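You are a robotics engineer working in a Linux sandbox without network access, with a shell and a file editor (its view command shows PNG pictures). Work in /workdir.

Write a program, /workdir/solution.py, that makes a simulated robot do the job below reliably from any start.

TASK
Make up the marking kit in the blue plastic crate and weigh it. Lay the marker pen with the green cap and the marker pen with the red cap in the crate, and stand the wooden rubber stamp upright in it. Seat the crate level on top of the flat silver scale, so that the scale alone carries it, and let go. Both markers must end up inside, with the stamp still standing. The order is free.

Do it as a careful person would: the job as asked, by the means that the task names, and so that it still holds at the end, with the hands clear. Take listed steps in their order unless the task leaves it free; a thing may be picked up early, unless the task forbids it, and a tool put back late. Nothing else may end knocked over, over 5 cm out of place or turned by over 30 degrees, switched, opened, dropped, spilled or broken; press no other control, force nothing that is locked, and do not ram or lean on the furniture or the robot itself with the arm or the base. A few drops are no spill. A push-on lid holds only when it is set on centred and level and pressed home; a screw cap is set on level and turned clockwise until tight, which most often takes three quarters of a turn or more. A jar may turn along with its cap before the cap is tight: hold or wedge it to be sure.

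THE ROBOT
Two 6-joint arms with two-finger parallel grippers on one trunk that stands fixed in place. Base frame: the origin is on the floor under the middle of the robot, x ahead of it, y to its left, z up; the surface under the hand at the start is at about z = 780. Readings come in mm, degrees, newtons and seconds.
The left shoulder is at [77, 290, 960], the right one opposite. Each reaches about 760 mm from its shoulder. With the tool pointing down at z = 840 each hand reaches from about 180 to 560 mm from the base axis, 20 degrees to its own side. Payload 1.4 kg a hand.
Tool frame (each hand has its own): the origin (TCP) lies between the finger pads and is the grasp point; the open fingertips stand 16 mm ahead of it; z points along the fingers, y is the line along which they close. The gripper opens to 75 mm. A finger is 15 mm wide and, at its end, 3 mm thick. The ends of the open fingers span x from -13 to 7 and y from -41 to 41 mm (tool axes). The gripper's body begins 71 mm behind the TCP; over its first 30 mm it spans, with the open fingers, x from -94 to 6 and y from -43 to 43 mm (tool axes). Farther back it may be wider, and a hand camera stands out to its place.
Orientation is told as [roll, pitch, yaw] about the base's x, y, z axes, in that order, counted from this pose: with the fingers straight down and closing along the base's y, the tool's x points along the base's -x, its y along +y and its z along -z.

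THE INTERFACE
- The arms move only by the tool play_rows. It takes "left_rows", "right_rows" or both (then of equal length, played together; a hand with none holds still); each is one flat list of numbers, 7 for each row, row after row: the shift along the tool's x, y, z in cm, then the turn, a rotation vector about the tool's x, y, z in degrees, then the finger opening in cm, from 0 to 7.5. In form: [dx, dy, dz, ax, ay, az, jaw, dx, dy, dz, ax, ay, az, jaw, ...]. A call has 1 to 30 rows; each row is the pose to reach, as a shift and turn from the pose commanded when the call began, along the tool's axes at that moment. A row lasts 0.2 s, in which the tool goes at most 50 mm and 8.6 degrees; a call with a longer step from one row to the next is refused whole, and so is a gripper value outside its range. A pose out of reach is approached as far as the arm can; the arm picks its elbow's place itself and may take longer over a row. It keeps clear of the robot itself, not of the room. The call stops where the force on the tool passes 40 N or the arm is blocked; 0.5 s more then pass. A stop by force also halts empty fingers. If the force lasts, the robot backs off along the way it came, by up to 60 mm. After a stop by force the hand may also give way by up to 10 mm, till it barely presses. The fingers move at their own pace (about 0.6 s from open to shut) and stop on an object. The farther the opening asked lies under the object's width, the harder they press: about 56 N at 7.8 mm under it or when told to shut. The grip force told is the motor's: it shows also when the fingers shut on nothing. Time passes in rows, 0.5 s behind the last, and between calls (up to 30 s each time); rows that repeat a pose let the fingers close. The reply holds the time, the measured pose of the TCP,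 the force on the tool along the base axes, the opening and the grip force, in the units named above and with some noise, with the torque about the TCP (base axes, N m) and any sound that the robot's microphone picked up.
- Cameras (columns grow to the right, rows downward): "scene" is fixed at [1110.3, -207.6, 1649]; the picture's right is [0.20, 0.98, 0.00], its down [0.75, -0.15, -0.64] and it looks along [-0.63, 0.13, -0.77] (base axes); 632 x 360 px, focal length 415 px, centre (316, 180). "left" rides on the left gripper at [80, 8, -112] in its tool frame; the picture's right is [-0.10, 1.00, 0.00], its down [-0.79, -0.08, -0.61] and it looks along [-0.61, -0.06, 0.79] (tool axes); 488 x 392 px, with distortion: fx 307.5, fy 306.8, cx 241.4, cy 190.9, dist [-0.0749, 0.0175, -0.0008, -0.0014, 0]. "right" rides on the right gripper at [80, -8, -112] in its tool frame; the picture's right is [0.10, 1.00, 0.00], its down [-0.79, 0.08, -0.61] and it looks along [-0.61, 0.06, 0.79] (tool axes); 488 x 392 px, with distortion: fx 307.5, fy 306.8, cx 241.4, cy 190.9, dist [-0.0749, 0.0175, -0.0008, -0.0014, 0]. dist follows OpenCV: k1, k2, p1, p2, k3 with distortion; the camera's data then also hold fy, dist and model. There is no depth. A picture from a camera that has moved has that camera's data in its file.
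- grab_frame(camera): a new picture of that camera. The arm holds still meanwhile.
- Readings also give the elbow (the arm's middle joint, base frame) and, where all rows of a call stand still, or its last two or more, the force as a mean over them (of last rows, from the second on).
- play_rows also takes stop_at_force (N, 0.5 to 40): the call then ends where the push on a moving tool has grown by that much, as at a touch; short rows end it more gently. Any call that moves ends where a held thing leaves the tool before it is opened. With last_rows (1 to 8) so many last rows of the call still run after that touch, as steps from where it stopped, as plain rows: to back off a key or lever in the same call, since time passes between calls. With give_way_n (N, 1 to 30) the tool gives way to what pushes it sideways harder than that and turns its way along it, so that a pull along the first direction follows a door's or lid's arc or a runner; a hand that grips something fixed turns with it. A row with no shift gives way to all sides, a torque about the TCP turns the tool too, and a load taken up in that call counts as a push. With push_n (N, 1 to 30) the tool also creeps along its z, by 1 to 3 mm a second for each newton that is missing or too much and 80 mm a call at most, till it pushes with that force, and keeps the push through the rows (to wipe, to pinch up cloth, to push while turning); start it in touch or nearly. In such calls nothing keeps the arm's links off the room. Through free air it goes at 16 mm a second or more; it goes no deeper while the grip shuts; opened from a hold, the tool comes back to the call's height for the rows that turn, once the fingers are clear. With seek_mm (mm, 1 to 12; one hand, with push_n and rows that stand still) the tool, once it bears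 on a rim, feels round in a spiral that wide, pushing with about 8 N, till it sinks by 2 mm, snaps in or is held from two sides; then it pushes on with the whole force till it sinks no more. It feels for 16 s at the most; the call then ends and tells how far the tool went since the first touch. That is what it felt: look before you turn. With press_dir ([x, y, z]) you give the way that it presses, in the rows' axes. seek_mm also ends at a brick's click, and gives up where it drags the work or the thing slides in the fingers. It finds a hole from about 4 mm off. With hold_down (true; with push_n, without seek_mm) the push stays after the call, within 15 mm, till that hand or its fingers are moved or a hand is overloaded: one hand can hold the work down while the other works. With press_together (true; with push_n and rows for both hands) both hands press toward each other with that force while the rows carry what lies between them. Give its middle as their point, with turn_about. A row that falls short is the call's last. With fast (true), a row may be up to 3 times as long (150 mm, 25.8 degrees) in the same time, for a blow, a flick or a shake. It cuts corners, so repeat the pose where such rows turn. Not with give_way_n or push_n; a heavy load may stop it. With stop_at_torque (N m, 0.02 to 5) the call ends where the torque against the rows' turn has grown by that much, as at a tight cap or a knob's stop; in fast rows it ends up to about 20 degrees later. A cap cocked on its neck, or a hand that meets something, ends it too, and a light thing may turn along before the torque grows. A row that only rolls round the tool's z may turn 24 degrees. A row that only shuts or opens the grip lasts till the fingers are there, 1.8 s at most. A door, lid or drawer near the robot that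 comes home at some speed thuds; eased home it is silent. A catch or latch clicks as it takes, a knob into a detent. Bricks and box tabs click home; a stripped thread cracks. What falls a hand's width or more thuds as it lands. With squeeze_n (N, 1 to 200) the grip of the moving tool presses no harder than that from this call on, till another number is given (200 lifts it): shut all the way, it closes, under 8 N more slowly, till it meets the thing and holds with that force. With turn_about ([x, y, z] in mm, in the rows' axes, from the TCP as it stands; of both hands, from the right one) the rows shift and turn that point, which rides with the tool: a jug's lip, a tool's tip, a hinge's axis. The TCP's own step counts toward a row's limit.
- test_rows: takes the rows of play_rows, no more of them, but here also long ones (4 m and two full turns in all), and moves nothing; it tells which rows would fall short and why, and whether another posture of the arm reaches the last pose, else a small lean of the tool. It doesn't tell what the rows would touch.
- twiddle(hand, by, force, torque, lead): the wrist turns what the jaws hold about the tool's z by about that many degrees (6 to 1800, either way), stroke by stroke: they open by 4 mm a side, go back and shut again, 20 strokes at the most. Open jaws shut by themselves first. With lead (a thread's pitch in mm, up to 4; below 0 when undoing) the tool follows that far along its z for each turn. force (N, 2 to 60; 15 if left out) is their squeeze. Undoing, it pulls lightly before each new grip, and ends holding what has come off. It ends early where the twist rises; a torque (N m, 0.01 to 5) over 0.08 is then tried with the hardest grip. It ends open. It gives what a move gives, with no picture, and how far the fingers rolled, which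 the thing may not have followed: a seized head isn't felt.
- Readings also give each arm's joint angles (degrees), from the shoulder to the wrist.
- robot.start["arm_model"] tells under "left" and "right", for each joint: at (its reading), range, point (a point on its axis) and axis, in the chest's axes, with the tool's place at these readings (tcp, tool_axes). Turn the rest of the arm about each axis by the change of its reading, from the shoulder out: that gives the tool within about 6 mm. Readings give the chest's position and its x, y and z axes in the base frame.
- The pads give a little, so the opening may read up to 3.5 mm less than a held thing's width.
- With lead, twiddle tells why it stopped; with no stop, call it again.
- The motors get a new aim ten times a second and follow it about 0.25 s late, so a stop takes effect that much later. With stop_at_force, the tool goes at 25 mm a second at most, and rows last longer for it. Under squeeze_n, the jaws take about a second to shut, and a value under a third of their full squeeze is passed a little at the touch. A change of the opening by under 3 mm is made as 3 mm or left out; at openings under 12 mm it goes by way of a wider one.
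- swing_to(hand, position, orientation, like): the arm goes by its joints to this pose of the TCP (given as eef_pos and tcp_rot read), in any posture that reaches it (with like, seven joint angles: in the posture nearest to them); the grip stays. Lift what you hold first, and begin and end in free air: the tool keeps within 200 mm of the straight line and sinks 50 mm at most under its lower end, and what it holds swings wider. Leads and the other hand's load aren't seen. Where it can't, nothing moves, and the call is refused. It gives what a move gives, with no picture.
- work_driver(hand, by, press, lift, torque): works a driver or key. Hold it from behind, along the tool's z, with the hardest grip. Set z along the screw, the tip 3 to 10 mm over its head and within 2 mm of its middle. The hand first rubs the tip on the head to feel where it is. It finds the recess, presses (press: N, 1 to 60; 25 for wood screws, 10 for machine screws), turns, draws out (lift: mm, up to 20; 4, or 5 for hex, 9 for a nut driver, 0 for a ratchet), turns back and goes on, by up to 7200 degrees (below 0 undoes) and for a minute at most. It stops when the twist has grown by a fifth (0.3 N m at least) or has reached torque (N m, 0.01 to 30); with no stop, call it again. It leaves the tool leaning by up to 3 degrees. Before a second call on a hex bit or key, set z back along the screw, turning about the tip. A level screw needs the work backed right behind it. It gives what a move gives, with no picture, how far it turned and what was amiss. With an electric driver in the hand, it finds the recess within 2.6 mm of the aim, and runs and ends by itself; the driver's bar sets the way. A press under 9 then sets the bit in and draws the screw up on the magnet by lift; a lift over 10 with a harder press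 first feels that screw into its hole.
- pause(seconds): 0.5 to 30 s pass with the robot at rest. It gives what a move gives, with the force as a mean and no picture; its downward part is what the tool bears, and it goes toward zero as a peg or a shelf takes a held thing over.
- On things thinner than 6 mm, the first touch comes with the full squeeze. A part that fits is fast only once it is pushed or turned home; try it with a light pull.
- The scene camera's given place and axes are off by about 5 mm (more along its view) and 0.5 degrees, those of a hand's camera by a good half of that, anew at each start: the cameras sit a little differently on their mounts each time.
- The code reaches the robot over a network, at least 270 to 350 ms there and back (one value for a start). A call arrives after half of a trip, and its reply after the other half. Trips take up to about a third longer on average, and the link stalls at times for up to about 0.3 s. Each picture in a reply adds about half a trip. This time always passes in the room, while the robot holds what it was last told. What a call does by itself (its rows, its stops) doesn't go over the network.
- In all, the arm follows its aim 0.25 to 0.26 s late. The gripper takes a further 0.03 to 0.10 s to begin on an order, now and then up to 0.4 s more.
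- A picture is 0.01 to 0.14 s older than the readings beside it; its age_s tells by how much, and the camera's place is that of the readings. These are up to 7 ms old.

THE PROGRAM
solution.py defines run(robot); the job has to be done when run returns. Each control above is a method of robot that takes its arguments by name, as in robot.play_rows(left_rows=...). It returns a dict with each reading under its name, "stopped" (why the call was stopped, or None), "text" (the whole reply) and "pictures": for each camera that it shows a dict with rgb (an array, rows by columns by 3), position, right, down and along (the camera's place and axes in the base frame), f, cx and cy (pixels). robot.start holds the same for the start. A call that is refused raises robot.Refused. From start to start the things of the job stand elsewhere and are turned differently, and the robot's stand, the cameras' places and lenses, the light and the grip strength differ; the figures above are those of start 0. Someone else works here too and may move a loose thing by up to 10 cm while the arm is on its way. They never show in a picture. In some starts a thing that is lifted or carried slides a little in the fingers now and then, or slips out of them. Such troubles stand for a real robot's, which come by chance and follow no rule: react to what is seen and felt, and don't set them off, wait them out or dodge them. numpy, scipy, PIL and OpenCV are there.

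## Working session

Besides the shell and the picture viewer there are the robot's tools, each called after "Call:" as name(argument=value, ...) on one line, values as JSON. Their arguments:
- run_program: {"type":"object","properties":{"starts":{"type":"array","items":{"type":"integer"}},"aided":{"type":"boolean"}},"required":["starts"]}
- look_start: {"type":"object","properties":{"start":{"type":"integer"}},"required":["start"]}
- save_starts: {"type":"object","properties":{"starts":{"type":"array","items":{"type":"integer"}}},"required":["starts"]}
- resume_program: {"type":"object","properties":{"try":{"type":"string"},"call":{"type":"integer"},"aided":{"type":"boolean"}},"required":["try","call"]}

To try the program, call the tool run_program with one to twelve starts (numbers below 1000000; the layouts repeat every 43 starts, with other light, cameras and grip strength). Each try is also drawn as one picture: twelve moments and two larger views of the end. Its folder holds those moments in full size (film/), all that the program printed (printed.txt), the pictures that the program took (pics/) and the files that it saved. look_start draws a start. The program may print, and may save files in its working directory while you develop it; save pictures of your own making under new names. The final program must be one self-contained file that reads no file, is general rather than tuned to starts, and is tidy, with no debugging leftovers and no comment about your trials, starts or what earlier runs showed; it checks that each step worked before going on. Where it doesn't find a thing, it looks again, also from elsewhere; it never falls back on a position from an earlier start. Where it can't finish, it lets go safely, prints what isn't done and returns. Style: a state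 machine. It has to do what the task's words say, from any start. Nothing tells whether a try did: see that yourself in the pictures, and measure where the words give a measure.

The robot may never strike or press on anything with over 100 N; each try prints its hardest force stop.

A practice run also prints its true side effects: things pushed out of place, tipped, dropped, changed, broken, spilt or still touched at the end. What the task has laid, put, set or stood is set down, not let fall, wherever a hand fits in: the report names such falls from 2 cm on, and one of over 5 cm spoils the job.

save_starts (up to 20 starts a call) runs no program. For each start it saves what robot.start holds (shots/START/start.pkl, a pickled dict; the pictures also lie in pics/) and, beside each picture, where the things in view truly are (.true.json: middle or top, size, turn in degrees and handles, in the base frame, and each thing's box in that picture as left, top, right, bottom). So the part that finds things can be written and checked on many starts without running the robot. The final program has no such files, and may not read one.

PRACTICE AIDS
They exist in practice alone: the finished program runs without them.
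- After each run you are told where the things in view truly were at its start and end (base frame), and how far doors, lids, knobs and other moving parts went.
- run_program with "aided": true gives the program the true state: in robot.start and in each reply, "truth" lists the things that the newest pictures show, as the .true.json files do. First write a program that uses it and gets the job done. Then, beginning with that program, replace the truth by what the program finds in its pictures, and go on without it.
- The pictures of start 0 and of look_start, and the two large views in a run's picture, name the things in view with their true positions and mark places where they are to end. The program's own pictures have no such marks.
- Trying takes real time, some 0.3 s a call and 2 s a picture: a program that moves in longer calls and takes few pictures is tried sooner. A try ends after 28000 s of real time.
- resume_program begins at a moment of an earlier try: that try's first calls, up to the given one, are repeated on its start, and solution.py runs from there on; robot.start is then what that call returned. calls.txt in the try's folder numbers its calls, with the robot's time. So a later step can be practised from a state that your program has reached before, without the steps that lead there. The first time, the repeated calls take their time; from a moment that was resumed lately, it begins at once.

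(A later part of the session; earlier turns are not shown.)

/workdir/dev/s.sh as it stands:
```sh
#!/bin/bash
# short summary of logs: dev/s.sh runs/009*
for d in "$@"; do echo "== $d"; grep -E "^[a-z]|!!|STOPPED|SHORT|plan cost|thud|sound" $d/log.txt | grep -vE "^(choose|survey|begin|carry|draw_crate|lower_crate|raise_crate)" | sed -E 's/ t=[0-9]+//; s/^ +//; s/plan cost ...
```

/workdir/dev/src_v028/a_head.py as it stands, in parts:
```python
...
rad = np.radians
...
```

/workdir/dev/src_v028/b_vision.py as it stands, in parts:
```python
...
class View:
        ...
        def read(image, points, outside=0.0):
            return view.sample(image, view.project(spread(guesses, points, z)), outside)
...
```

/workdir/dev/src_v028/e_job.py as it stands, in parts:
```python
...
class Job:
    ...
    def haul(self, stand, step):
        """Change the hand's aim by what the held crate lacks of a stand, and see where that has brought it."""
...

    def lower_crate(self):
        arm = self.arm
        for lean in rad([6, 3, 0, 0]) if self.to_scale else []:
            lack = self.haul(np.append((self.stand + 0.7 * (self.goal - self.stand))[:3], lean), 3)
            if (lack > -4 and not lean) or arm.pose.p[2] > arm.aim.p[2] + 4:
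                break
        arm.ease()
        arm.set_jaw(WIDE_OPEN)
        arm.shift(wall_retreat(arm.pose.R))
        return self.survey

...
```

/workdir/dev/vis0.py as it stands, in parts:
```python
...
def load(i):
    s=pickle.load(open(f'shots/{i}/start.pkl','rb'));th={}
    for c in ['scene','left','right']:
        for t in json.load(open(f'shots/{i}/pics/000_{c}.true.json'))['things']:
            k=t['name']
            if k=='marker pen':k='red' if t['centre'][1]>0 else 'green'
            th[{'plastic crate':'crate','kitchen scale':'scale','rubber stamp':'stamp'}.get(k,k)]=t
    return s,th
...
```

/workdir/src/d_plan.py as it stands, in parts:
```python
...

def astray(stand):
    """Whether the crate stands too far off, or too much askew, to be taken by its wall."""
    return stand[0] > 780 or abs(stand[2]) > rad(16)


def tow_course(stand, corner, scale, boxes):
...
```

```bash
cd /workdir; dev/s.sh runs/030_start31 runs/030_start74 runs/030_start35 runs/030_start30; python3 - <<'P'
import json
d=json.load(open('shots/31/pics/000_scene.true.json')) if __import__('os').path.exists('shots/31/pics/000_scene.true.json') else None
import glob
f=sorted(glob.glob('shots/74/**/*scene*.true.json',recursive=True))[0]
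d=json.load(open(f));print(f)
for t in (d if isinstance(d,list) else d.get('things',d)):
    print(t)
P
```

```text
== runs/030_start31
grip_crate #6 ;grip_crate #26 ;pick #44 green;c 0.8 tilt 15  [417 -270 795] r sq40 roll 0;set_down #58 ;c 0.6 tilt 15 at [-20 -40 21];pick #67 stamp;c 3.4 tilt 5  [518 245 798] l sq40 roll -5;set_down #81 ;c 2.9 tilt 0 at [-60 39 12];pick #90 red;c 17.6 tilt 51 RELAY [745 282 792] l sq40 roll 28;pick #93 red;c 20.6 tilt 54 RELAY [755 275 781] l sq40 roll 28;!! Setback('the fingers did not get the red marker (0 mm)');recover #106 ;pick #112 red;c 21.2 tilt 51 RELAY [745 299 792] l sq40 roll 28;pick #115 red;c 25.0 tilt 54 RELAY [761 285 781] l sq40 roll 28;set_down #130 ;c 2.0 tilt 49 at [-60 327 9];pick #139 red;c 4.6 tilt 8  [474 333 796] l sq40 roll 0;set_down #154 ;c 4.5 tilt 8 at [-119 -21 21];grip_crate #164 ;check_kit #204 ;finish #209 ;

== runs/030_start74
grip_crate #6 ;grip_crate #26 ;pick #44 green;c 0.7 tilt 15  [422 -286 795] r sq40 roll 0;set_down #58 ;c 0.5 tilt 15 at [-0 -40 21];pick #67 stamp;c 4.3 tilt 12  [527 216 798] l sq40 roll -10;set_down #84 ;c 2.5 tilt 19 at [20 40 12];pick #93 red;c 19.0 tilt 54 RELAY [753 261 792] l sq40 roll 28;#107 STOPPED stopped in row 3 (left hand): the held thing left the tool; the commanded pose is now the measured one;#107 SHORT stopped in row 3 (left hand) the held thing left the tool; the commanded pose is now the measured one;!! Setback('the left arm was stopped: stopped in row 3 (left hand): the held thing left the tool; the commanded pose is now the measured one');recover #107 ;pick #113 red;c 19.8 tilt 54 RELAY [750 276 792] l sq40 roll 28;#128 STOPPED stopped in row 6 (left hand): the held thing left the tool; the commanded pose is now the measured one;#128 SHORT stopped in row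 6 (left hand) the held thing left the tool; the commanded pose is now the measured one;!! Setback('the left arm was stopped: stopped in row 6 (left hand): the held thing left the tool; the commanded pose is now the measured one');recover #128 ;search #134 red;pick #136 red;c 6.7 tilt 47 RELAY [720 238 788] l sq40 roll 14;set_down #148 ;c 0.6 tilt 45 at [-50 297 9];pick #157 red;c 1.3 tilt 8  [469 285 788] l sq40 roll 0;pick #162 red;c 1.8 tilt 23  [554 299 787] l sq40 roll 0;set_down #176 ;c 1.3 tilt 24 at [-120 -41 21];grip_crate #186 ;grip_crate #220 ;check_kit #246 ;finish #251 ;

== runs/030_start35
search #6 green;grip_crate #8 ;grip_crate #28 ;pick #46 green;c 0.6 tilt 15  [404 -336 794] r sq40 roll 0;set_down #60 ;c 0.4 tilt 15 at [-1 -20 21];pick #69 stamp;c 8.4 tilt 17  [518 137 798] l sq40 roll -14;set_down #86 ;c 5.5 tilt 11 at [-80 -40 12];rake #95 red;pick #107 red;c 7.8 tilt 22  [620 175 795] l sq40 roll -21;set_down #125 ;c 5.1 tilt 8 at [-100 40 21];grip_crate #135 ;grip_crate #171 ;check_kit #197 ;finish #202 ;

== runs/030_start30
grip_crate #6 ;pick #26 green;c 0.5 tilt 8  [344 -427 796] r sq40 roll 0;set_down #42 ;c 0.4 tilt 8 at [-2 -20 21];pick #51 red;c 4.5 tilt 22  [617 132 795] l sq40 roll -21;set_down #69 ;c 1.5 tilt 8 at [-61 40 21];pick #79 stamp;c 9.6 tilt 12  [450 106 798] l sq40 roll -10;set_down #96 ;c 7.4 tilt 19 at [-100 -40 12];grip_crate #105 ;grip_crate #141 ;check_kit #169 ;finish #174 ;

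shots/74/pics/000_scene.true.json
{'name': 'marker pen', 'centre': [414.0, -276.0, 789.0], 'size': [135.0, 20.0, 18.0], 'yaw': -111.0, 'tilt': 0, 'foot_top_z': [780.0, 798.0], 'box': [286, 275, 303, 340]}
{'name': 'route crate', 'top': [740.0, -66.0, 792.0], 'size': [362.0, 262.0], 'yaw': -180.0}
{'name': 'marker pen', 'centre': [792.0, 249.0, 789.0], 'size': [135.0, 20.0, 18.0], 'yaw': 143.0, 'tilt': 0, 'foot_top_z': [780.0, 798.0], 'box': [296, 82, 341, 91]}
{'name': 'rubber stamp', 'centre': [525.0, 228.0, 819.0], 'size': [62.0, 32.0, 78.0], 'yaw': -147.0, 'tilt': 0, 'foot_top_z': [780.0, 858.0], 'handles': [[525.0, 228.0, 841.0]], 'box': [228, 109, 249, 139]}
{'name': 'plastic crate', 'centre': [740.0, -66.0, 865.0], 'size': [400.0, 300.0, 170.0], 'yaw': -180.0, 'tilt': 0, 'foot_top_z': [780.0, 950.0], 'handles': [[935.0, -66.0, 935.0], [545.0, -67.0, 935.0]], 'box': [264, 61, 482, 252]}
{'name': 'kitchen scale', 'centre': [707.0, -361.0, 789.0], 'size': [210.0, 240.0, 18.0], 'yaw': -180.0, 'tilt': 0, 'foot_top_z': [780.0, 798.0], 'box': [362, 211, 500, 341]}
```

```bash
cd /workdir; awk '/^grip_crate #105/,/^check_kit/' runs/030_start30/log.txt | grep -vE "nudge miss|pic |spot" | cut -c1-150
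```

```text
grip_crate #105 t=219 
   goal [637 -381 0 0]
   plan_crate_grip inf [-160 -144 152] tilt 60
   plan_crate_grip 1.3 [-100 -144 145] tilt 35
   #106 r n=2 at [214 -429 1064] off [0 1 -0] [0 0 0] F [-1 -0 -2] w 74.9
   #107 r n=10 at [308 -261 991] off [-0 -1 -1] [-0 0 -0] F [3 -0 3] w 74.9
   crate [425.3 -122.4 1.6 0.0] err [2 -10 0] 1.6 tilt 0
   #109 r n=3 at [314 -268 976] off [-1 0 3] [-0 -0 -0] F [-1 3 4] w 74.9
   #110 r n=5 at [324 -269 942] off [-0 1 3] [0 -0 -0] F [-2 1 -0] w 74.9
   #111 r n=3 at [330 -270 926] off [1 0 4] [0 -1 -0] F [-0 1 2] w 74.9
   #112 r n=4 at [331 -266 926] off [1 4 4] [1 -1 1] F [-0 0 2] w 9.8
   crate [421.8 -133.4 2.9 0.0] err [2 -10 0] 0.9 tilt 0
raise_crate #113 t=234 
   #114 r n=14 at [326 -223 973] off [-2 11 -6] [5 1 -1] F [-2 -4 -5] w 9.8
   crate [426.4 -133.5 3.1 13.0] err [6 -12 6] 2.1 tilt 10 scale [642 -390] stamp 10
   #116 r n=2 at [327 -223 979] off [-1 11 -10] [4 1 -1] F [-0 -1 -7] w 9.8
   crate [424.1 -133.7 3.1 13.0] err [4 -13 3] 1.1 tilt 12 scale [642 -390] stamp 12
draw_crate #117 t=240 
   #118 r n=10 at [371 -276 982] off [-6 15 -12] [3 2 4] F [-5 -0 -7] w 9.8
   crate [456.7 -166.4 6.0 13.0] err [4 -8 1] 1.0 tilt 11 scale [642 -390] stamp 11
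   #120 r n=10 at [419 -333 980] off [-7 15 -15] [3 2 4] F [-5 2 -7] w 9.8
   crate [511.7 -221.2 1.4 13.0] err [4 -6 2] 0.4 tilt 10 scale [642 -390] stamp 10
   #122 r n=10 at [466 -392 979] off [-6 15 -18] [3 3 3] F [-9 4 -9] w 9.8
   crate [562.2 -281.1 1.2 13.0] err [5 -10 3] 1.2 tilt 9 scale [642 -390] stamp 9
   #124 r n=10 at [511 -452 979] off [-5 19 -19] [2 4 5] F [-9 5 -9] w 9.8
   crate [609.5 -324.5 1.5 11.8] err [7 -1 -0] 1.5 tilt 8 scale [642 -390] stamp 8
   #126 r n=9 at [536 -514 973] off [-7 18 -24] [3 4 3] F [-9 6 -10] w 9.8
   crate [643.7 -380.4 -2.1 9.2] err [9 0 4] 0.9 tilt 5 scale [642 -390] stamp 5
lower_crate #127 t=256 
   #128 r n=5 at [532 -528 966] off [-6 13 -25] [2 4 2] F [-5 5 -8] w 9.8
   crate [643.0 -389.5 -2.8 6.0] err [10 -2 2] 1.2 tilt 4 scale [642 -390] stamp 4
   #130 r n=4 at [528 -539 960] off [-5 5 -22] [-0 4 1] F [0 2 -5] w 9.8
   crate [638.9 -397.5 -3.3 3.0] err [9 -4 -0] 0.7 tilt 3 scale [642 -390] stamp 3
   #132 r n=6 at [530 -548 950] off [-2 -8 -15] [-3 2 1] F [9 -5 1] w 9.8
   crate [636.9 -399.2 -2.6 0.0] err [7 -5 -2] -0.6 tilt 1 scale [642 -390] stamp 1
   #134 r n=5 at [529 -542 946] off [-3 -15 -12] [-3 2 -0] F [7 -7 -0] w 9.8
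   crate [638.6 -398.9 -3.6 0.0] err [10 -6 0] -0.6 tilt 0 scale [642 -390] stamp 0
   #136 r n=3 at [528 -544 945] off [-1 -1 -1] [-0 0 0] F [-1 1 -0] w 9.8
   #137 r n=2 at [528 -544 945] off [-1 -1 -1] [-0 0 0] F [-1 0 -1] w 74.9
   #138 r n=7 at [509 -541 1004] off [0 1 -8] [0 1 -0] F [-2 2 -4] w 74.9
survey #138 t=271 
   #139 r n=14 at [218 -430 1065] off [4 -1 0] [0 -0 1] F [2 -0 1] w 74.9
   crate [638.6 -398.8 -3.6 0.0] err [10 -6 0] -0.6 tilt 0
   fit_plate [701 -627 780] -88 0.20 true [642 -390 789]
choose #141 t=276 
grip_crate #141 t=276 
   goal [637 -381 0 0]
   plan_crate_grip inf [-160 -144 152] tilt 60
   plan_crate_grip 1.3 [-100 -144 145] tilt 35
   #142 r n=2 at [217 -430 1065] off [3 -1 0] [0 -0 0] F [2 0 2] w 74.9
   #143 r n=14 at [504 -526 1012] off [-5 -1 2] [-0 0 -1] F [-6 4 -3] w 74.9
   crate [638.8 -398.5 -3.5 0.0] err [10 -5 0] -0.5 tilt 0
   #145 r n=4 at [517 -534 990] off [-4 -0 2] [0 0 -1] F [-6 5 -3] w 74.9
   #146 r n=4 at [526 -538 965] off [-2 -2 7] [-0 -0 -0] F [-3 -0 -1] w 74.9
   #147 r n=3 at [531 -535 944] off [-1 -1 9] [-0 -1 -0] F [-1 0 1] w 74.9
   #148 r n=4 at [530 -540 943] off [-2 -6 7] [-2 0 -0] F [-1 -0 2] w 9.8
   crate [640.5 -398.3 -4.8 0.0] err [9 -6 -1] -0.8 tilt 1
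raise_crate #149 t=290 
   #150 r n=11 at [537 -511 968] off [3 -4 -14] [2 -0 -1] F [3 -4 -3] w 9.8
   crate [651.9 -383.9 -4.8 10.0] err [14 2 9] -0.8 tilt 5 scale [642 -390] stamp 5
   #152 r n=4 at [531 -508 980] off [-3 -1 -21] [1 2 -1] F [-2 1 -8] w 9.8
   crate [640.1 -384.8 -3.7 9.9] err [10 -2 3] 1.3 tilt 6 scale [642 -390] stamp 6
   #154 r n=1 at [532 -509 982] off [-2 -0 -22] [1 2 -1] F [-6 4 -9] w 9.8
   crate [638.0 -384.9 -3.8 9.3] err [8 -2 1] 0.2 tilt 7 scale [642 -390] stamp 7
draw_crate #155 t=298 
lower_crate #155 t=298 
   #156 r n=5 at [528 -520 973] off [-4 -4 -19] [-1 3 -2] F [-11 6 -11] w 9.8
   crate [631.6 -388.0 -3.1 6.0] err [7 -5 -2] -0.1 tilt 5 scale [642 -390] stamp 5
   #158 r n=6 at [530 -528 962] off [-6 -9 -13] [-2 3 -2] F [2 0 -6] w 9.8
   crate [632.1 -388.5 -3.3 3.0] err [6 -5 -3] -1.3 tilt 3 scale [642 -390] stamp 3
   #160 r n=7 at [534 -536 949] off [-5 -14 -7] [-3 2 -2] F [-4 3 -5] w 9.8
   crate [633.2 -390.4 -1.7 0.0] err [6 -6 -3] -0.7 tilt 1 scale [642 -390] stamp 1
   #162 r n=4 at [539 -534 944] off [-2 -19 -6] [-3 0 -2] F [3 -4 -0] w 9.8
   crate [638.6 -386.2 -0.7 0.0] err [8 -5 0] -0.7 tilt 0 scale [642 -390] stamp 0
   #164 r n=3 at [539 -536 943] off [-0 -2 -0] [-0 -0 -0] F [0 -0 0] w 9.8
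   #165 r n=2 at [539 -536 943] off [-0 -2 -0] [-0 -0 -0] F [-1 -0 -1] w 74.9
   #166 r n=7 at [520 -534 1002] off [1 1 -9] [0 1 -0] F [5 -3 1] w 74.9
survey #166 t=313 
   #167 r n=14 at [216 -429 1066] off [2 0 1] [0 -0 1] F [3 -0 3] w 74.9
   crate [638.3 -387.9 -0.2 0.0] err [7 -7 0] -0.2 tilt 0
   fit_plate [683 -612 780] 2 0.25 true [642 -390 789]
choose #169 t=318 
check_kit #169 t=318 
```

```bash
cd /workdir; cat > dev/t12.py <<'P'
import re,glob,sys
import numpy as np
rows=[]
for d in sorted(glob.glob('runs/02[3-9]_*')+glob.glob('runs/03*')):
    try:L=open(d+'/log.txt').read().split('\n')
    except: continue
    goal=None;raised=False;state=None;n=0;out=[]
    for l in L:
        if l and l[0]!=' ':
            state=l.split()[0]
            if state=='grip_crate':raised=False
            if state=='raise_crate':raised=True
            if state=='lower_crate' and raised: pre=last
        m=re.match(r'   goal \[(.*)\]',l)
        if m:goal=np.array(m.group(1).split(),float)
        m=re.match(r'   crate \[(.*?)\]',l)
        if m:
            last=np.array(m.group(1).split(),float)
            if state=='survey' and raised:
                out.append((pre[:2]-goal[:2],last[:3]-goal[:3]));raised=False
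    if out:
        print(d[5:],' | '.join('%s>%s'%(np.round(a).astype(int),np.round(b).astype(int)) for a,b in out))
        rows.append(np.r_[out[0][0],out[0][1]])
rows=np.array(rows);print(rows.mean(0),rows.std(0))
P
python3 dev/t12.py
```

```text
023_start0 [ 2 -1]>[ 5 -4 -1]
023_start11 [-12  -1]>[ 6 -4  0]
023_start13 [-9  8]>[ 8 -8 -3]
023_start15 [-5  1]>[ 2 -5 -1]
023_start17 [-5 11]>[  9 -11  -3]
023_start3 [-6  8]>[ 12 -10   0]
023_start4 [ 1 -1]>[ 6 -3  0]
023_start6 [-5  6]>[ 6 -6 -1]
023_start8 [-4  6]>[ 1 -3 -1]
023_start9 [-5  7]>[ 4 -3  1]
024_start44 [-8  6]>[ 9 -5  0]
024_start45 [-8  8]>[ 9 -3 -2]
024_start57 [0 3]>[ 1 -4 -1]
024_start61 [-8  6]>[ 4 -6  0]
024_start62 [-6 11]>[ 13 -12  -2]
024_start63 [-5 11]>[ 1 -6  0]
024_start64 [-11   5]>[ 7 -6  0]
024_start65 [-4  3]>[ 2 -8 -1]
024_start66 [-8  3]>[16 -9 -3]
024_start67 [-10   7]>[ 5 -4  1]
024_start68 [-5  4]>[-4 -2  0]
024_start69 [-7  0]>[12 -7 -3]
025_start29 [3 7]>[ 6 -8 -2]
025_start72 [-2  3]>[12 -7 -3]
030_start30 [7 1]>[  2 -18  -4] | [ 1 -4]>[ 1 -7  0]
030_start31 [4 0]>[ 2 -8 -1]
030_start32 [-5  9]>[  6 -13  -3]
030_start35 [6 9]>[  2 -17  -4] | [9 0]>[-4 -3 -2]
030_start74 [-1  9]>[  1 -16  -3] | [ 8 -6]>[-10  -4  -3]
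[-3.95517241  5.13448276  5.6862069  -7.42068966 -1.33793103] [4.84188523 3.71940632 4.40835603 4.27852531 1.41942528]
```

```bash
cd /workdir; awk '/^pick #93/,/^set_down #148/' runs/030_start74/log.txt | grep -vE "pic " | cut -c1-150 | head -90
```

```text
pick #93 t=194 red
   plan cost 19.0 tilt 54 into=False tool [753 261 792] l sq40 roll 28
   #94 l n=2 at [215 430 1065] off [1 1 1] [0 -0 0] F [2 1 3] w 44.0
   #95 l n=30 at [698 263 834] off [1 -3 1] [-0 0 -1] F [-0 1 -0] w 44.0
   spot red 0.79 [797 247 778] yaw 143 up 1.0 err [5 -2] 0 | true [792 249 789] tilt 0
   #97 l n=3 at [728 269 825] off [0 -2 6] [0 -1 -1] F [-12 1 1] w 44.0
      nudge miss [-0.7 0.7 5.3]
   spot red 0.77 [798 245 779] yaw 144 up 1.0 err [6 -4] 1 | true [792 249 789] tilt 0
   #99 l n=2 at [744 269 810] off [2 1 6] [0 -1 -0] F [-16 2 2] w 44.0
      nudge miss [2.1 2.7 -0.7]
   #100 l n=3 at [754 265 804] off [1 -0 8] [0 -1 -0] F [-9 2 2] w 44.0
      nudge miss [-1.6 -0.9 2.0]
   #101 l n=2 at [756 265 802] off [3 -0 11] [0 -1 -0] F [-10 2 1] w 44.0
   #102 l n=2 at [757 265 805] off [1 0 3] [-0 -0 -0] F [2 1 1] w 44.0
   #103 l n=2 at [755 265 801] off [-0 0 -1] [0 -0 -0] F [-0 0 -1] w 30.9
   #104 l n=3 at [758 265 803] off [2 0 11] [-0 -1 0] F [4 -1 1] w 30.9
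   #105 l n=2 at [757 264 801] off [-1 -1 -2] [-0 0 -0] F [-9 2 1] w 30.9
   #106 l n=4 at [757 265 802] off [-0 0 -1] [0 0 -0] F [-1 1 1] w 15.1
   #107 STOPPED stopped in row 3 (left hand): the held thing left the tool; the commanded pose is now the measured one
   #107 SHORT stopped in row 3 (left hand) the held thing left the tool; the commanded pose is now the measured one
   #107 l n=6 at [736 267 801] off [15 1 -37] [0 2 0] F [-0 -0 0] w 0.0
   !! Setback('the left arm was stopped: stopped in row 3 (left hand): the held thing left the tool; the commanded pose is now the measured one')
recover #107 t=230 
   #108 l n=2 at [740 273 807] off [4 6 6] [1 -1 1] F [1 -0 -0] w 60.1
   #109 l n=8 at [709 274 863] off [1 2 -7] [0 0 -0] F [9 -1 -2] w 60.1
survey #109 t=234 
   #111 l n=37 at [216 431 1066] off [2 2 1] [0 -0 -0] F [3 1 3] w 60.1
   crate [500.8 -12.1 -4.2 0.0] err [6 -9 0] -1.2 tilt 0
   fit_plate [707 -369 780] -90 0.46 true [707 -361 789]
   fit_plate [876 -571 780] 2 0.70
   spot red 0.91 [803 250 789] yaw 145 up 1.0 err [6 -13] -4 | true [797 263 788] tilt 54
choose #113 t=245 
choose_thing #113 t=245 
pick #113 t=245 red
   plan cost 19.8 tilt 54 into=False tool [750 276 792] l sq40 roll 28
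   #114 l n=2 at [216 431 1065] off [2 2 1] [0 -0 -0] F [1 0 2] w 44.1
   #116 l n=33 at [695 278 840] off [1 2 7] [-0 -1 0] F [3 0 -0] w 44.1
   spot red 0.79 [804 257 777] yaw 148 up 1.0 err [7 -6] -1 | true [797 263 788] tilt 54
   #118 l n=3 at [722 280 820] off [-1 2 7] [-0 -1 -0] F [-11 3 1] w 44.1
      nudge miss [-1.7 0.6 0.4]
   spot red 0.75 [804 257 779] yaw 149 up 1.0 err [7 -6] -0 | true [797 263 788] tilt 54
   #120 l n=2 at [736 278 809] off [-1 2 6] [-0 -1 -0] F [-15 1 2] w 44.1
      nudge miss [-0.1 -0.1 -1.0]
   #121 l n=3 at [750 278 804] off [0 1 8] [-0 -0 -0] F [-9 1 0] w 44.1
      nudge miss [0.9 -1.6 2.1]
   #122 l n=2 at [751 278 802] off [1 1 12] [-0 -0 0] F [-11 1 3] w 44.1
   #123 l n=2 at [752 278 804] off [1 0 1] [-0 -0 -0] F [8 -0 -1] w 44.1
   #124 l n=2 at [750 278 800] off [-0 0 -2] [0 0 0] F [-9 1 0] w 30.9
   #125 l n=3 at [753 277 801] off [2 -1 10] [-0 -1 -0] F [-12 1 2] w 30.9
   #126 l n=2 at [753 278 801] off [0 0 -0] [0 0 0] F [-6 0 0] w 30.9
   #127 l n=4 at [753 278 801] off [0 0 -0] [0 0 0] F [-3 1 0] w 16.5
   #128 STOPPED stopped in row 6 (left hand): the held thing left the tool; the commanded pose is now the measured one
   #128 SHORT stopped in row 6 (left hand) the held thing left the tool; the commanded pose is now the measured one
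   #128 l n=6 at [713 280 824] off [-3 4 -13] [-0 1 0] F [1 0 0] w 0.0
   !! Setback('the left arm was stopped: stopped in row 6 (left hand): the held thing left the tool; the commanded pose is now the measured one')
recover #128 t=284 
   #129 l n=2 at [713 280 825] off [0 0 0] [0 0 0] F [-1 1 -0] w 60.2
   #130 l n=8 at [684 279 882] off [2 1 -5] [0 0 -0] F [9 0 -2] w 60.2
survey #130 t=288 
   #132 l n=34 at [214 431 1065] off [0 2 0] [0 -0 -0] F [2 -2 0] w 60.2
   crate [500.8 -12.1 -4.2 0.0] err [6 -9 0] -1.2 tilt 0
   fit_plate [707 -369 780] -90 0.47 true [707 -361 789]
   fit_plate [876 -571 780] 2 0.69
   spot red 0.35 [759 229 789] yaw 151 up 1.0 err [15 -4] -10 | true [744 233 789] tilt 179
choose #134 t=298 
search #134 t=298 red
   #135 l n=20 at [664 245 960] off [-2 3 5] [1 -0 -0] F [-2 0 -0] w 60.2
   spot red 1.00 [745 231 785] yaw 162 up 1.0 err [1 -2] 1 | true [744 233 789] tilt 179
choose #136 t=306 
choose_thing #136 t=306 
pick #136 t=306 red
   plan cost 6.7 tilt 47 into=False tool [720 238 788] l sq40 roll 14
   #137 l n=2 at [664 245 960] off [-1 3 5] [1 -0 -0] F [-5 1 -1] w 43.5
   #138 l n=25 at [670 243 842] off [1 1 6] [-0 -0 0] F [-5 2 2] w 43.5
   spot red 0.82 [750 228 779] yaw 162 up 1.0 err [6 -5] 1 | true [744 233 789] tilt 179
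   #140 l n=4 at [702 237 821] off [1 1 7] [-0 -0 0] F [-9 2 1] w 43.5
      nudge miss [0.5 0.5 1.0]
   spot red 0.81 [749 227 781] yaw 161 up 1.0 err [5 -6] 0 | true [744 233 789] tilt 179
   #142 l n=2 at [711 236 809] off [1 2 7] [-0 -1 0] F [-14 2 0] w 43.5
      nudge miss [-0.0 1.0 -0.1]
   #143 l n=3 at [723 234 799] off [1 2 7] [-0 -1 0] F [-9 1 1] w 43.5
      nudge miss [-0.5 -0.4 0.5]
   #144 l n=2 at [724 233 798] off [2 1 13] [-0 -1 0] F [-11 1 4] w 43.5
   #145 l n=2 at [724 234 799] off [0 1 0] [0 -0 0] F [-6 1 2] w 43.5
   #146 l n=4 at [724 234 798] off [-1 1 -0] [0 0 0] F [-2 0 0] w 16.7
   #147 l n=6 at [688 239 828] off [-3 2 -11] [0 1 -0] F [14 -1 -2] w 16.7
carry #147 t=338 
   #148 l n=11 at [444 288 828] off [-2 0 -4] [0 1 -1] F [6 -1 -2] w 16.7
set_down #148 t=342 
```

View /workdir/runs/030_start74/film.png

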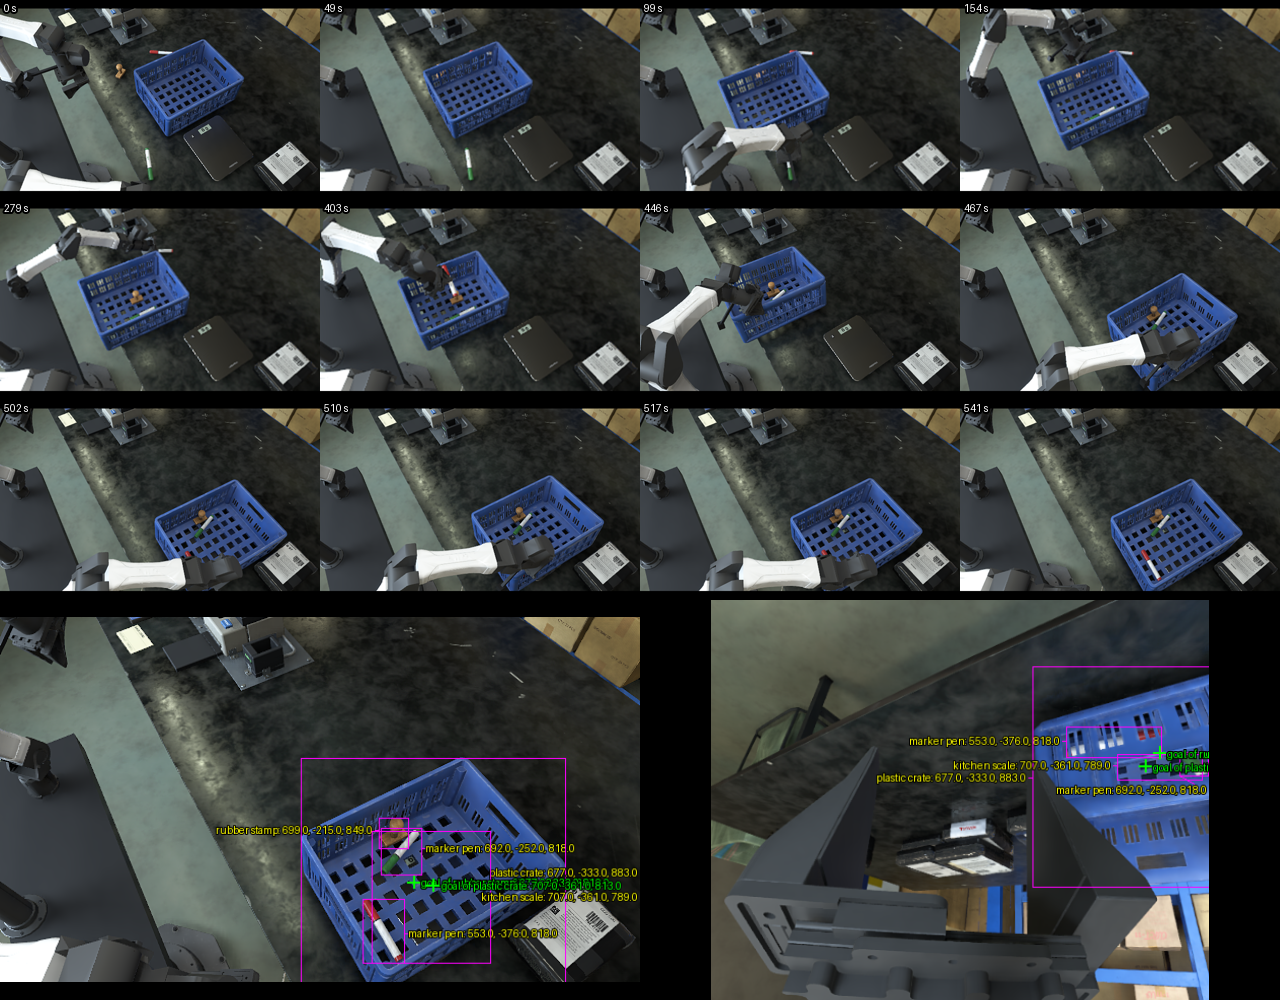

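```bash
cd /workdir; cp -r src dev/src_v030; python3 - <<'P'
import sys;sys.path.insert(0,'dev')
from ed import Ed
p='src/e_job.py';s=open(p).read()
old='''    def lower_crate(self):
        arm = self.arm
        for lean in rad([6, 3, 0, 0]) if self.to_scale else []:
            lack = self.haul(np.append((self.stand + 0.7 * (self.goal - self.stand))[:3], lean), 3)
'''
new='''    def lower_crate(self):
        """Let the crate down, a little short of its seat: the soft arm pushes on as it is relieved."""
        arm, short = self.arm, self.goal + [-4, 9, 0, 0]
        for lean in rad([6, 3, 0, 0]) if self.to_scale else []:
            lack = self.haul(np.append((self.stand + 0.7 * (short - self.stand))[:3], lean), 3)
'''
assert old in s;open(p,'w').write(s.replace(old,new))
p='src/d_plan.py';s=open(p).read()
s=s.replace('\n\n\n\ndef astray','\n\n\ndef astray');open(p,'w').write(s)
P
dev/build.sh dev
```

```text
1816 solution.py
```

Call:
run_program(starts=[215,216,217,218,219,220,221,222,223,224,225,226], aided=true)

```text
start 215: the program ran to its end; ended at 286 s after 141 calls; force stops 0; side effects: none; picture: runs/031_start215/film.png
truly, at the start (base frame, mm): marker pen middle [373.0, -314.0, 789.0], turned 159.0 degrees; route crate top [616.0, -50.0, 792.0], turned 0.0 degrees; marker pen middle [564.0, 260.0, 789.0], turned -67.0 degrees; rubber stamp middle [397.0, 147.0, 819.0], turned -112.0 degrees; plastic crate middle [616.0, -50.0, 865.0], turned 0.0 degrees; kitchen scale middle [610.0, -350.0, 789.0], turned -92.0 degrees; kitchen scale tare button middle [517.0, -414.0, 799.0], slid to -0.0 (shut 0.0, open 2.0)
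truly, at the end (base frame, mm): marker pen middle [591.0, -216.0, 820.0], turned -179.0 degrees; route crate top [599.0, -307.0, 810.0], turned -1.0 degrees; marker pen middle [497.0, -245.0, 818.0], turned 67.0 degrees; rubber stamp middle [637.0, -190.0, 849.0], turned -1.0 degrees; plastic crate middle [599.0, -307.0, 883.0], turned -1.0 degrees; kitchen scale middle [610.0, -350.0, 789.0], turned -92.0 degrees
truly, parts that move: kitchen scale tare button slides from 0 (shut) to 2 (open) mm: -0 at the start, -0 to -0 on the way, -0 at the end
Done: the packed crate is seated on the scale.
calls 141 pics 39 clock 285.3 setbacks 0

start 216: the program ran to its end; ended at 295 s after 142 calls; force stops 0; side effects: none; picture: runs/031_start216/film.png
truly, at the start (base frame, mm): marker pen middle [407.0, -358.0, 789.0], turned 91.0 degrees; route crate top [589.0, -1.0, 792.0], turned -175.0 degrees; marker pen middle [603.0, 206.0, 789.0], turned 12.0 degrees; rubber stamp middle [383.0, 258.0, 819.0], turned 69.0 degrees; plastic crate middle [589.0, -1.0, 865.0], turned -175.0 degrees; kitchen scale middle [560.0, -312.0, 789.0], turned -179.0 degrees
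truly, at the end (base frame, mm): marker pen middle [601.0, -280.0, 818.0], turned -32.0 degrees; route crate top [559.0, -287.0, 810.0], turned 179.0 degrees; marker pen middle [463.0, -320.0, 819.0], turned -76.0 degrees; rubber stamp middle [565.0, -187.0, 849.0], turned -137.0 degrees; plastic crate middle [559.0, -287.0, 883.0], turned 179.0 degrees; kitchen scale middle [560.0, -312.0, 789.0], turned -179.0 degrees
truly, parts that move: kitchen scale tare button slides from 0 (shut) to 2 (open) mm: -0 at the start, -0 to 2 on the way, 2 at the end
Done: the packed crate is seated on the scale.
calls 142 pics 38 clock 294.5 setbacks 0

start 217: the program ran to its end; ended at 311 s after 144 calls; force stops 0; side effects: none; picture: runs/031_start217/film.png
truly, at the start (base frame, mm): marker pen middle [405.0, -177.0, 789.0], turned -104.0 degrees; route crate top [560.0, 190.0, 792.0], turned 0.0 degrees; marker pen middle [600.0, 420.0, 789.0], turned 0.0 degrees; rubber stamp middle [486.0, 388.0, 819.0], turned 3.0 degrees; plastic crate middle [560.0, 190.0, 865.0], turned 0.0 degrees; kitchen scale middle [591.0, -108.0, 789.0], turned -82.0 degrees; kitchen scale tare button middle [511.0, -188.0, 799.0], slid to -0.0 (shut 0.0, open 2.0)
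truly, at the end (base frame, mm): marker pen middle [562.0, -43.0, 818.0], turned -14.0 degrees; route crate top [589.0, -81.0, 810.0], turned 1.0 degrees; marker pen middle [445.0, -126.0, 818.0], turned -91.0 degrees; rubber stamp middle [635.0, 37.0, 849.0], turned 3.0 degrees; plastic crate middle [589.0, -81.0, 883.0], turned 1.0 degrees; kitchen scale middle [591.0, -108.0, 789.0], turned -82.0 degrees
truly, parts that move: kitchen scale tare button slides from 0 (shut) to 2 (open) mm: -0 at the start, -0 to -0 on the way, -0 at the end; print key slides from 0 (shut) to 3 (open) mm: -0 at the start, -0 to -0 on the way, -0 at the end; printer lid turns from 0 (shut) to 105 (open) degrees: -0 at the start, -0 to -0 on the way, -0 at the end
Done: the packed crate is seated on the scale.
calls 144 pics 39 clock 309.9 setbacks 0

start 218: the program ran to its end; ended at 409 s after 174 calls; force stops 0; side effects: none; picture: runs/031_start218/film.png
truly, at the start (base frame, mm): marker pen middle [423.0, -257.0, 789.0], turned -44.0 degrees; route crate top [576.0, 2.0, 792.0], turned 0.0 degrees; marker pen middle [772.0, 311.0, 789.0], turned -79.0 degrees; rubber stamp middle [426.0, 348.0, 819.0], turned 111.0 degrees; plastic crate middle [576.0, 2.0, 865.0], turned 0.0 degrees; kitchen scale middle [671.0, -290.0, 789.0], turned 89.0 degrees
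truly, at the end (base frame, mm): marker pen middle [655.0, -238.0, 818.0], turned 130.0 degrees; route crate top [651.0, -266.0, 810.0], turned 1.0 degrees; marker pen middle [554.0, -297.0, 819.0], turned -75.0 degrees; rubber stamp middle [694.0, -218.0, 849.0], turned -165.0 degrees; plastic crate middle [651.0, -266.0, 883.0], turned 1.0 degrees; kitchen scale middle [671.0, -290.0, 789.0], turned 89.0 degrees
truly, parts that move: print key slides from 0 (shut) to 3 (open) mm: -0 at the start, -0 to -0 on the way, -0 at the end; kitchen scale tare button slides from 0 (shut) to 2 (open) mm: -0 at the start, -0 to -0 on the way, -0 at the end; printer lid turns from 0 (shut) to 105 (open) degrees: -0 at the start, -0 to -0 on the way, -0 at the end
Done: the packed crate is seated on the scale.
calls 174 pics 43 clock 408.8 setbacks 0

start 219: the program ran to its end; ended at 298 s after 140 calls; force stops 0; side effects: none; picture: runs/031_start219/film.png
truly, at the start (base frame, mm): marker pen middle [351.0, -249.0, 789.0], turned -100.0 degrees; route crate top [608.0, 0.0, 792.0], turned 0.0 degrees; marker pen middle [635.0, 300.0, 789.0], turned -25.0 degrees; rubber stamp middle [417.0, 218.0, 819.0], turned -175.0 degrees; plastic crate middle [608.0, 0.0, 865.0], turned 0.0 degrees; kitchen scale middle [608.0, -270.0, 789.0], turned 90.0 degrees
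truly, at the end (base frame, mm): marker pen middle [602.0, -192.0, 818.0], turned 137.0 degrees; route crate top [609.0, -252.0, 810.0], turned 1.0 degrees; marker pen middle [501.0, -296.0, 819.0], turned -89.0 degrees; rubber stamp middle [646.0, -180.0, 849.0], turned 178.0 degrees; plastic crate middle [609.0, -252.0, 883.0], turned 1.0 degrees; kitchen scale middle [608.0, -270.0, 789.0], turned 90.0 degrees
truly, parts that move: kitchen scale tare button slides from 0 (shut) to 2 (open) mm: -0 at the start, -0 to 2 on the way, 2 at the end
Done: the packed crate is seated on the scale.
calls 140 pics 38 clock 297.0 setbacks 0

start 220: the program ran to its end; ended at 329 s after 146 calls; force stops 0; side effects: none; picture: runs/031_start220/film.png
truly, at the start (base frame, mm): marker pen middle [473.0, -465.0, 789.0], turned 89.0 degrees; route crate top [693.0, -20.0, 792.0], turned -2.0 degrees; marker pen middle [698.0, 199.0, 789.0], turned -14.0 degrees; rubber stamp middle [543.0, 239.0, 819.0], turned -138.0 degrees; plastic crate middle [693.0, -20.0, 865.0], turned -2.0 degrees; kitchen scale middle [639.0, -380.0, 789.0], turned 88.0 degrees
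truly, at the end (base frame, mm): marker pen middle [615.0, -358.0, 818.0], turned -49.0 degrees; route crate top [628.0, -331.0, 810.0], turned 0.0 degrees; marker pen middle [555.0, -396.0, 819.0], turned -62.0 degrees; rubber stamp middle [638.0, -290.0, 849.0], turned 179.0 degrees; plastic crate middle [628.0, -331.0, 883.0], turned 0.0 degrees; kitchen scale middle [639.0, -380.0, 789.0], turned 88.0 degrees
truly, parts that move: kitchen scale tare button slides from 0 (shut) to 2 (open) mm: -0 at the start, -0 to -0 on the way, -0 at the end; print key slides from 0 (shut) to 3 (open) mm: -0 at the start, -0 to -0 on the way, -0 at the end; printer lid turns from 0 (shut) to 105 (open) degrees: -0 at the start, -0 to -0 on the way, -0 at the end
Done: the packed crate is seated on the scale.
calls 146 pics 42 clock 328.5 setbacks 0

start 221: the program ran to its end; ended at 278 s after 121 calls; force stops 0; side effects: none; picture: runs/031_start221/film.png
truly, at the start (base frame, mm): marker pen middle [375.0, -203.0, 789.0], turned 109.0 degrees; route crate top [566.0, 106.0, 792.0], turned 0.0 degrees; marker pen middle [600.0, 325.0, 789.0], turned 0.0 degrees; rubber stamp middle [513.0, 422.0, 819.0], turned 103.0 degrees; plastic crate middle [566.0, 106.0, 865.0], turned 0.0 degrees; kitchen scale middle [579.0, -199.0, 789.0], turned 75.0 degrees
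truly, at the end (base frame, mm): marker pen middle [606.0, -90.0, 818.0], turned -26.0 degrees; route crate top [587.0, -184.0, 810.0], turned 0.0 degrees; marker pen middle [487.0, -220.0, 818.0], turned -60.0 degrees; rubber stamp middle [638.0, -75.0, 849.0], turned 161.0 degrees; plastic crate middle [587.0, -184.0, 883.0], turned 0.0 degrees; kitchen scale middle [579.0, -199.0, 789.0], turned 75.0 degrees
truly, parts that move: kitchen scale tare button slides from 0 (shut) to 2 (open) mm: -0 at the start, -0 to -0 on the way, -0 at the end
Done: the packed crate is seated on the scale.
calls 121 pics 33 clock 276.8 setbacks 0

start 222: the program ran to its end; ended at 360 s after 153 calls; force stops 0; side effects: none; picture: runs/031_start222/film.png
truly, at the start (base frame, mm): marker pen middle [421.0, -329.0, 789.0], turned -146.0 degrees; route crate top [628.0, -76.0, 792.0], turned -177.0 degrees; marker pen middle [743.0, 193.0, 789.0], turned -105.0 degrees; rubber stamp middle [436.0, 157.0, 819.0], turned -57.0 degrees; plastic crate middle [628.0, -76.0, 865.0], turned -177.0 degrees; kitchen scale middle [648.0, -393.0, 789.0], turned -76.0 degrees; kitchen scale tare button middle [576.0, -481.0, 799.0], slid to -0.0 (shut 0.0, open 2.0)
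truly, at the end (base frame, mm): marker pen middle [641.0, -404.0, 819.0], turned 118.0 degrees; route crate top [644.0, -388.0, 810.0], turned 177.0 degrees; marker pen middle [567.0, -335.0, 819.0], turned 61.0 degrees; rubber stamp middle [730.0, -330.0, 849.0], turned 0.0 degrees; plastic crate middle [644.0, -388.0, 883.0], turned 177.0 degrees; kitchen scale middle [648.0, -393.0, 789.0], turned -76.0 degrees
truly, parts that move: kitchen scale tare button slides from 0 (shut) to 2 (open) mm: -0 at the start, -0 to 2 on the way, 2 at the end; right charging contact slides from 0 (shut) to 2 (open) mm: -0 at the start, -0 to -0 on the way, -0 at the end; print key slides from 0 (shut) to 3 (open) mm: -0 at the start, -0 to -0 on the way, -0 at the end
Done: the packed crate is seated on the scale.
calls 153 pics 41 clock 359.6 setbacks 0

start 223: the program ran to its end; ended at 261 s after 123 calls; force stops 0; side effects: none; picture: runs/031_start223/film.png
truly, at the start (base frame, mm): marker pen middle [384.0, -144.0, 789.0], turned -115.0 degrees; route crate top [510.0, 103.0, 792.0], turned 0.0 degrees; marker pen middle [562.0, 291.0, 789.0], turned -179.0 degrees; rubber stamp middle [333.0, 426.0, 819.0], turned 171.0 degrees; plastic crate middle [510.0, 103.0, 865.0], turned 0.0 degrees; kitchen scale middle [562.0, -213.0, 789.0], turned 91.0 degrees; wrapped parcel middle [665.0, -427.0, 812.0], turned -89.0 degrees
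truly, at the end (base frame, mm): marker pen middle [555.0, -164.0, 818.0], turned -162.0 degrees; route crate top [566.0, -173.0, 810.0], turned 0.0 degrees; marker pen middle [460.0, -162.0, 819.0], turned -102.0 degrees; rubber stamp middle [554.0, -122.0, 849.0], turned 63.0 degrees; plastic crate middle [566.0, -173.0, 883.0], turned 0.0 degrees; kitchen scale middle [562.0, -213.0, 789.0], turned 91.0 degrees
truly, parts that move: kitchen scale tare button slides from 0 (shut) to 2 (open) mm: -0 at the start, -0 to -0 on the way, -0 at the end; printer lid turns from 0 (shut) to 105 (open) degrees: -0 at the start, -0 to -0 on the way, -0 at the end
Done: the packed crate is seated on the scale.
calls 123 pics 33 clock 260.1 setbacks 0

start 224: the program ran to its end; ended at 267 s after 120 calls; force stops 0; side effects: none; picture: runs/031_start224/film.png
truly, at the start (base frame, mm): marker pen middle [380.0, -239.0, 789.0], turned -68.0 degrees; route crate top [560.0, 102.0, 792.0], turned 0.0 degrees; marker pen middle [600.0, 332.0, 789.0], turned 0.0 degrees; rubber stamp middle [561.0, 410.0, 819.0], turned -91.0 degrees; plastic crate middle [560.0, 102.0, 865.0], turned 0.0 degrees; kitchen scale middle [665.0, -215.0, 789.0], turned 84.0 degrees
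truly, at the end (base frame, mm): marker pen middle [630.0, -116.0, 818.0], turned 161.0 degrees; route crate top [632.0, -150.0, 810.0], turned 5.0 degrees; marker pen middle [540.0, -158.0, 819.0], turned -72.0 degrees; rubber stamp middle [623.0, -168.0, 849.0], turned 93.0 degrees; plastic crate middle [632.0, -150.0, 883.0], turned 5.0 degrees; kitchen scale middle [665.0, -215.0, 789.0], turned 84.0 degrees
truly, parts that move: kitchen scale tare button slides from 0 (shut) to 2 (open) mm: -0 at the start, -0 to -0 on the way, -0 at the end; printer lid turns from 0 (shut) to 105 (open) degrees: -0 at the start, -0 to -0 on the way, -0 at the end
Done: the packed crate is seated on the scale.
calls 120 pics 34 clock 266.1 setbacks 0

start 225: the program ran to its end; ended at 401 s after 176 calls; force stops 0; side effects: none; picture: runs/031_start225/film.png
truly, at the start (base frame, mm): marker pen middle [503.0, -394.0, 789.0], turned 111.0 degrees; route crate top [726.0, 15.0, 792.0], turned -170.0 degrees; marker pen middle [691.0, 248.0, 789.0], turned 24.0 degrees; rubber stamp middle [694.0, 349.0, 819.0], turned -27.0 degrees; plastic crate middle [726.0, 15.0, 865.0], turned -170.0 degrees; kitchen scale middle [768.0, -288.0, 789.0], turned 90.0 degrees
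truly, at the end (base frame, mm): marker pen middle [761.0, -219.0, 818.0], turned -40.0 degrees; route crate top [746.0, -276.0, 810.0], turned 177.0 degrees; marker pen middle [631.0, -334.0, 819.0], turned -78.0 degrees; rubber stamp middle [790.0, -174.0, 849.0], turned -33.0 degrees; plastic crate middle [746.0, -276.0, 883.0], turned 177.0 degrees; kitchen scale middle [768.0, -288.0, 789.0], turned 90.0 degrees
truly, parts that move: kitchen scale tare button slides from 0 (shut) to 2 (open) mm: -0 at the start, -0 to -0 on the way, -0 at the end
Done: the packed crate is seated on the scale.
calls 176 pics 47 clock 400.3 setbacks 0

start 226: the program ran to its end; ended at 245 s after 117 calls; force stops 0; side effects: none; picture: runs/031_start226/film.png
truly, at the start (base frame, mm): marker pen middle [340.0, -309.0, 789.0], turned -90.0 degrees; route crate top [510.0, -39.0, 792.0], turned 0.0 degrees; marker pen middle [574.0, 185.0, 789.0], turned 7.0 degrees; rubber stamp middle [510.0, 270.0, 819.0], turned -179.0 degrees; plastic crate middle [510.0, -39.0, 865.0], turned 0.0 degrees; kitchen scale middle [501.0, -342.0, 789.0], turned 13.0 degrees; kitchen scale tare button middle [588.0, -414.0, 799.0], slid to -0.0 (shut 0.0, open 2.0)
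truly, at the end (base frame, mm): marker pen middle [510.0, -274.0, 818.0], turned 124.0 degrees; route crate top [501.0, -314.0, 810.0], turned 1.0 degrees; marker pen middle [395.0, -330.0, 818.0], turned -86.0 degrees; rubber stamp middle [557.0, -268.0, 849.0], turned -177.0 degrees; plastic crate middle [501.0, -314.0, 883.0], turned 1.0 degrees; kitchen scale middle [501.0, -342.0, 789.0], turned 13.0 degrees
truly, parts that move: kitchen scale tare button slides from 0 (shut) to 2 (open) mm: -0 at the start, -0 to -0 on the way, -0 at the end; print key slides from 0 (shut) to 3 (open) mm: -0 at the start, -0 to -0 on the way, -0 at the end; printer lid turns from 0 (shut) to 105 (open) degrees: -0 at the start, -0 to -0 on the way, -0 at the end
Done: the packed crate is seated on the scale.
calls 117 pics 32 clock 244.4 setbacks 0
```

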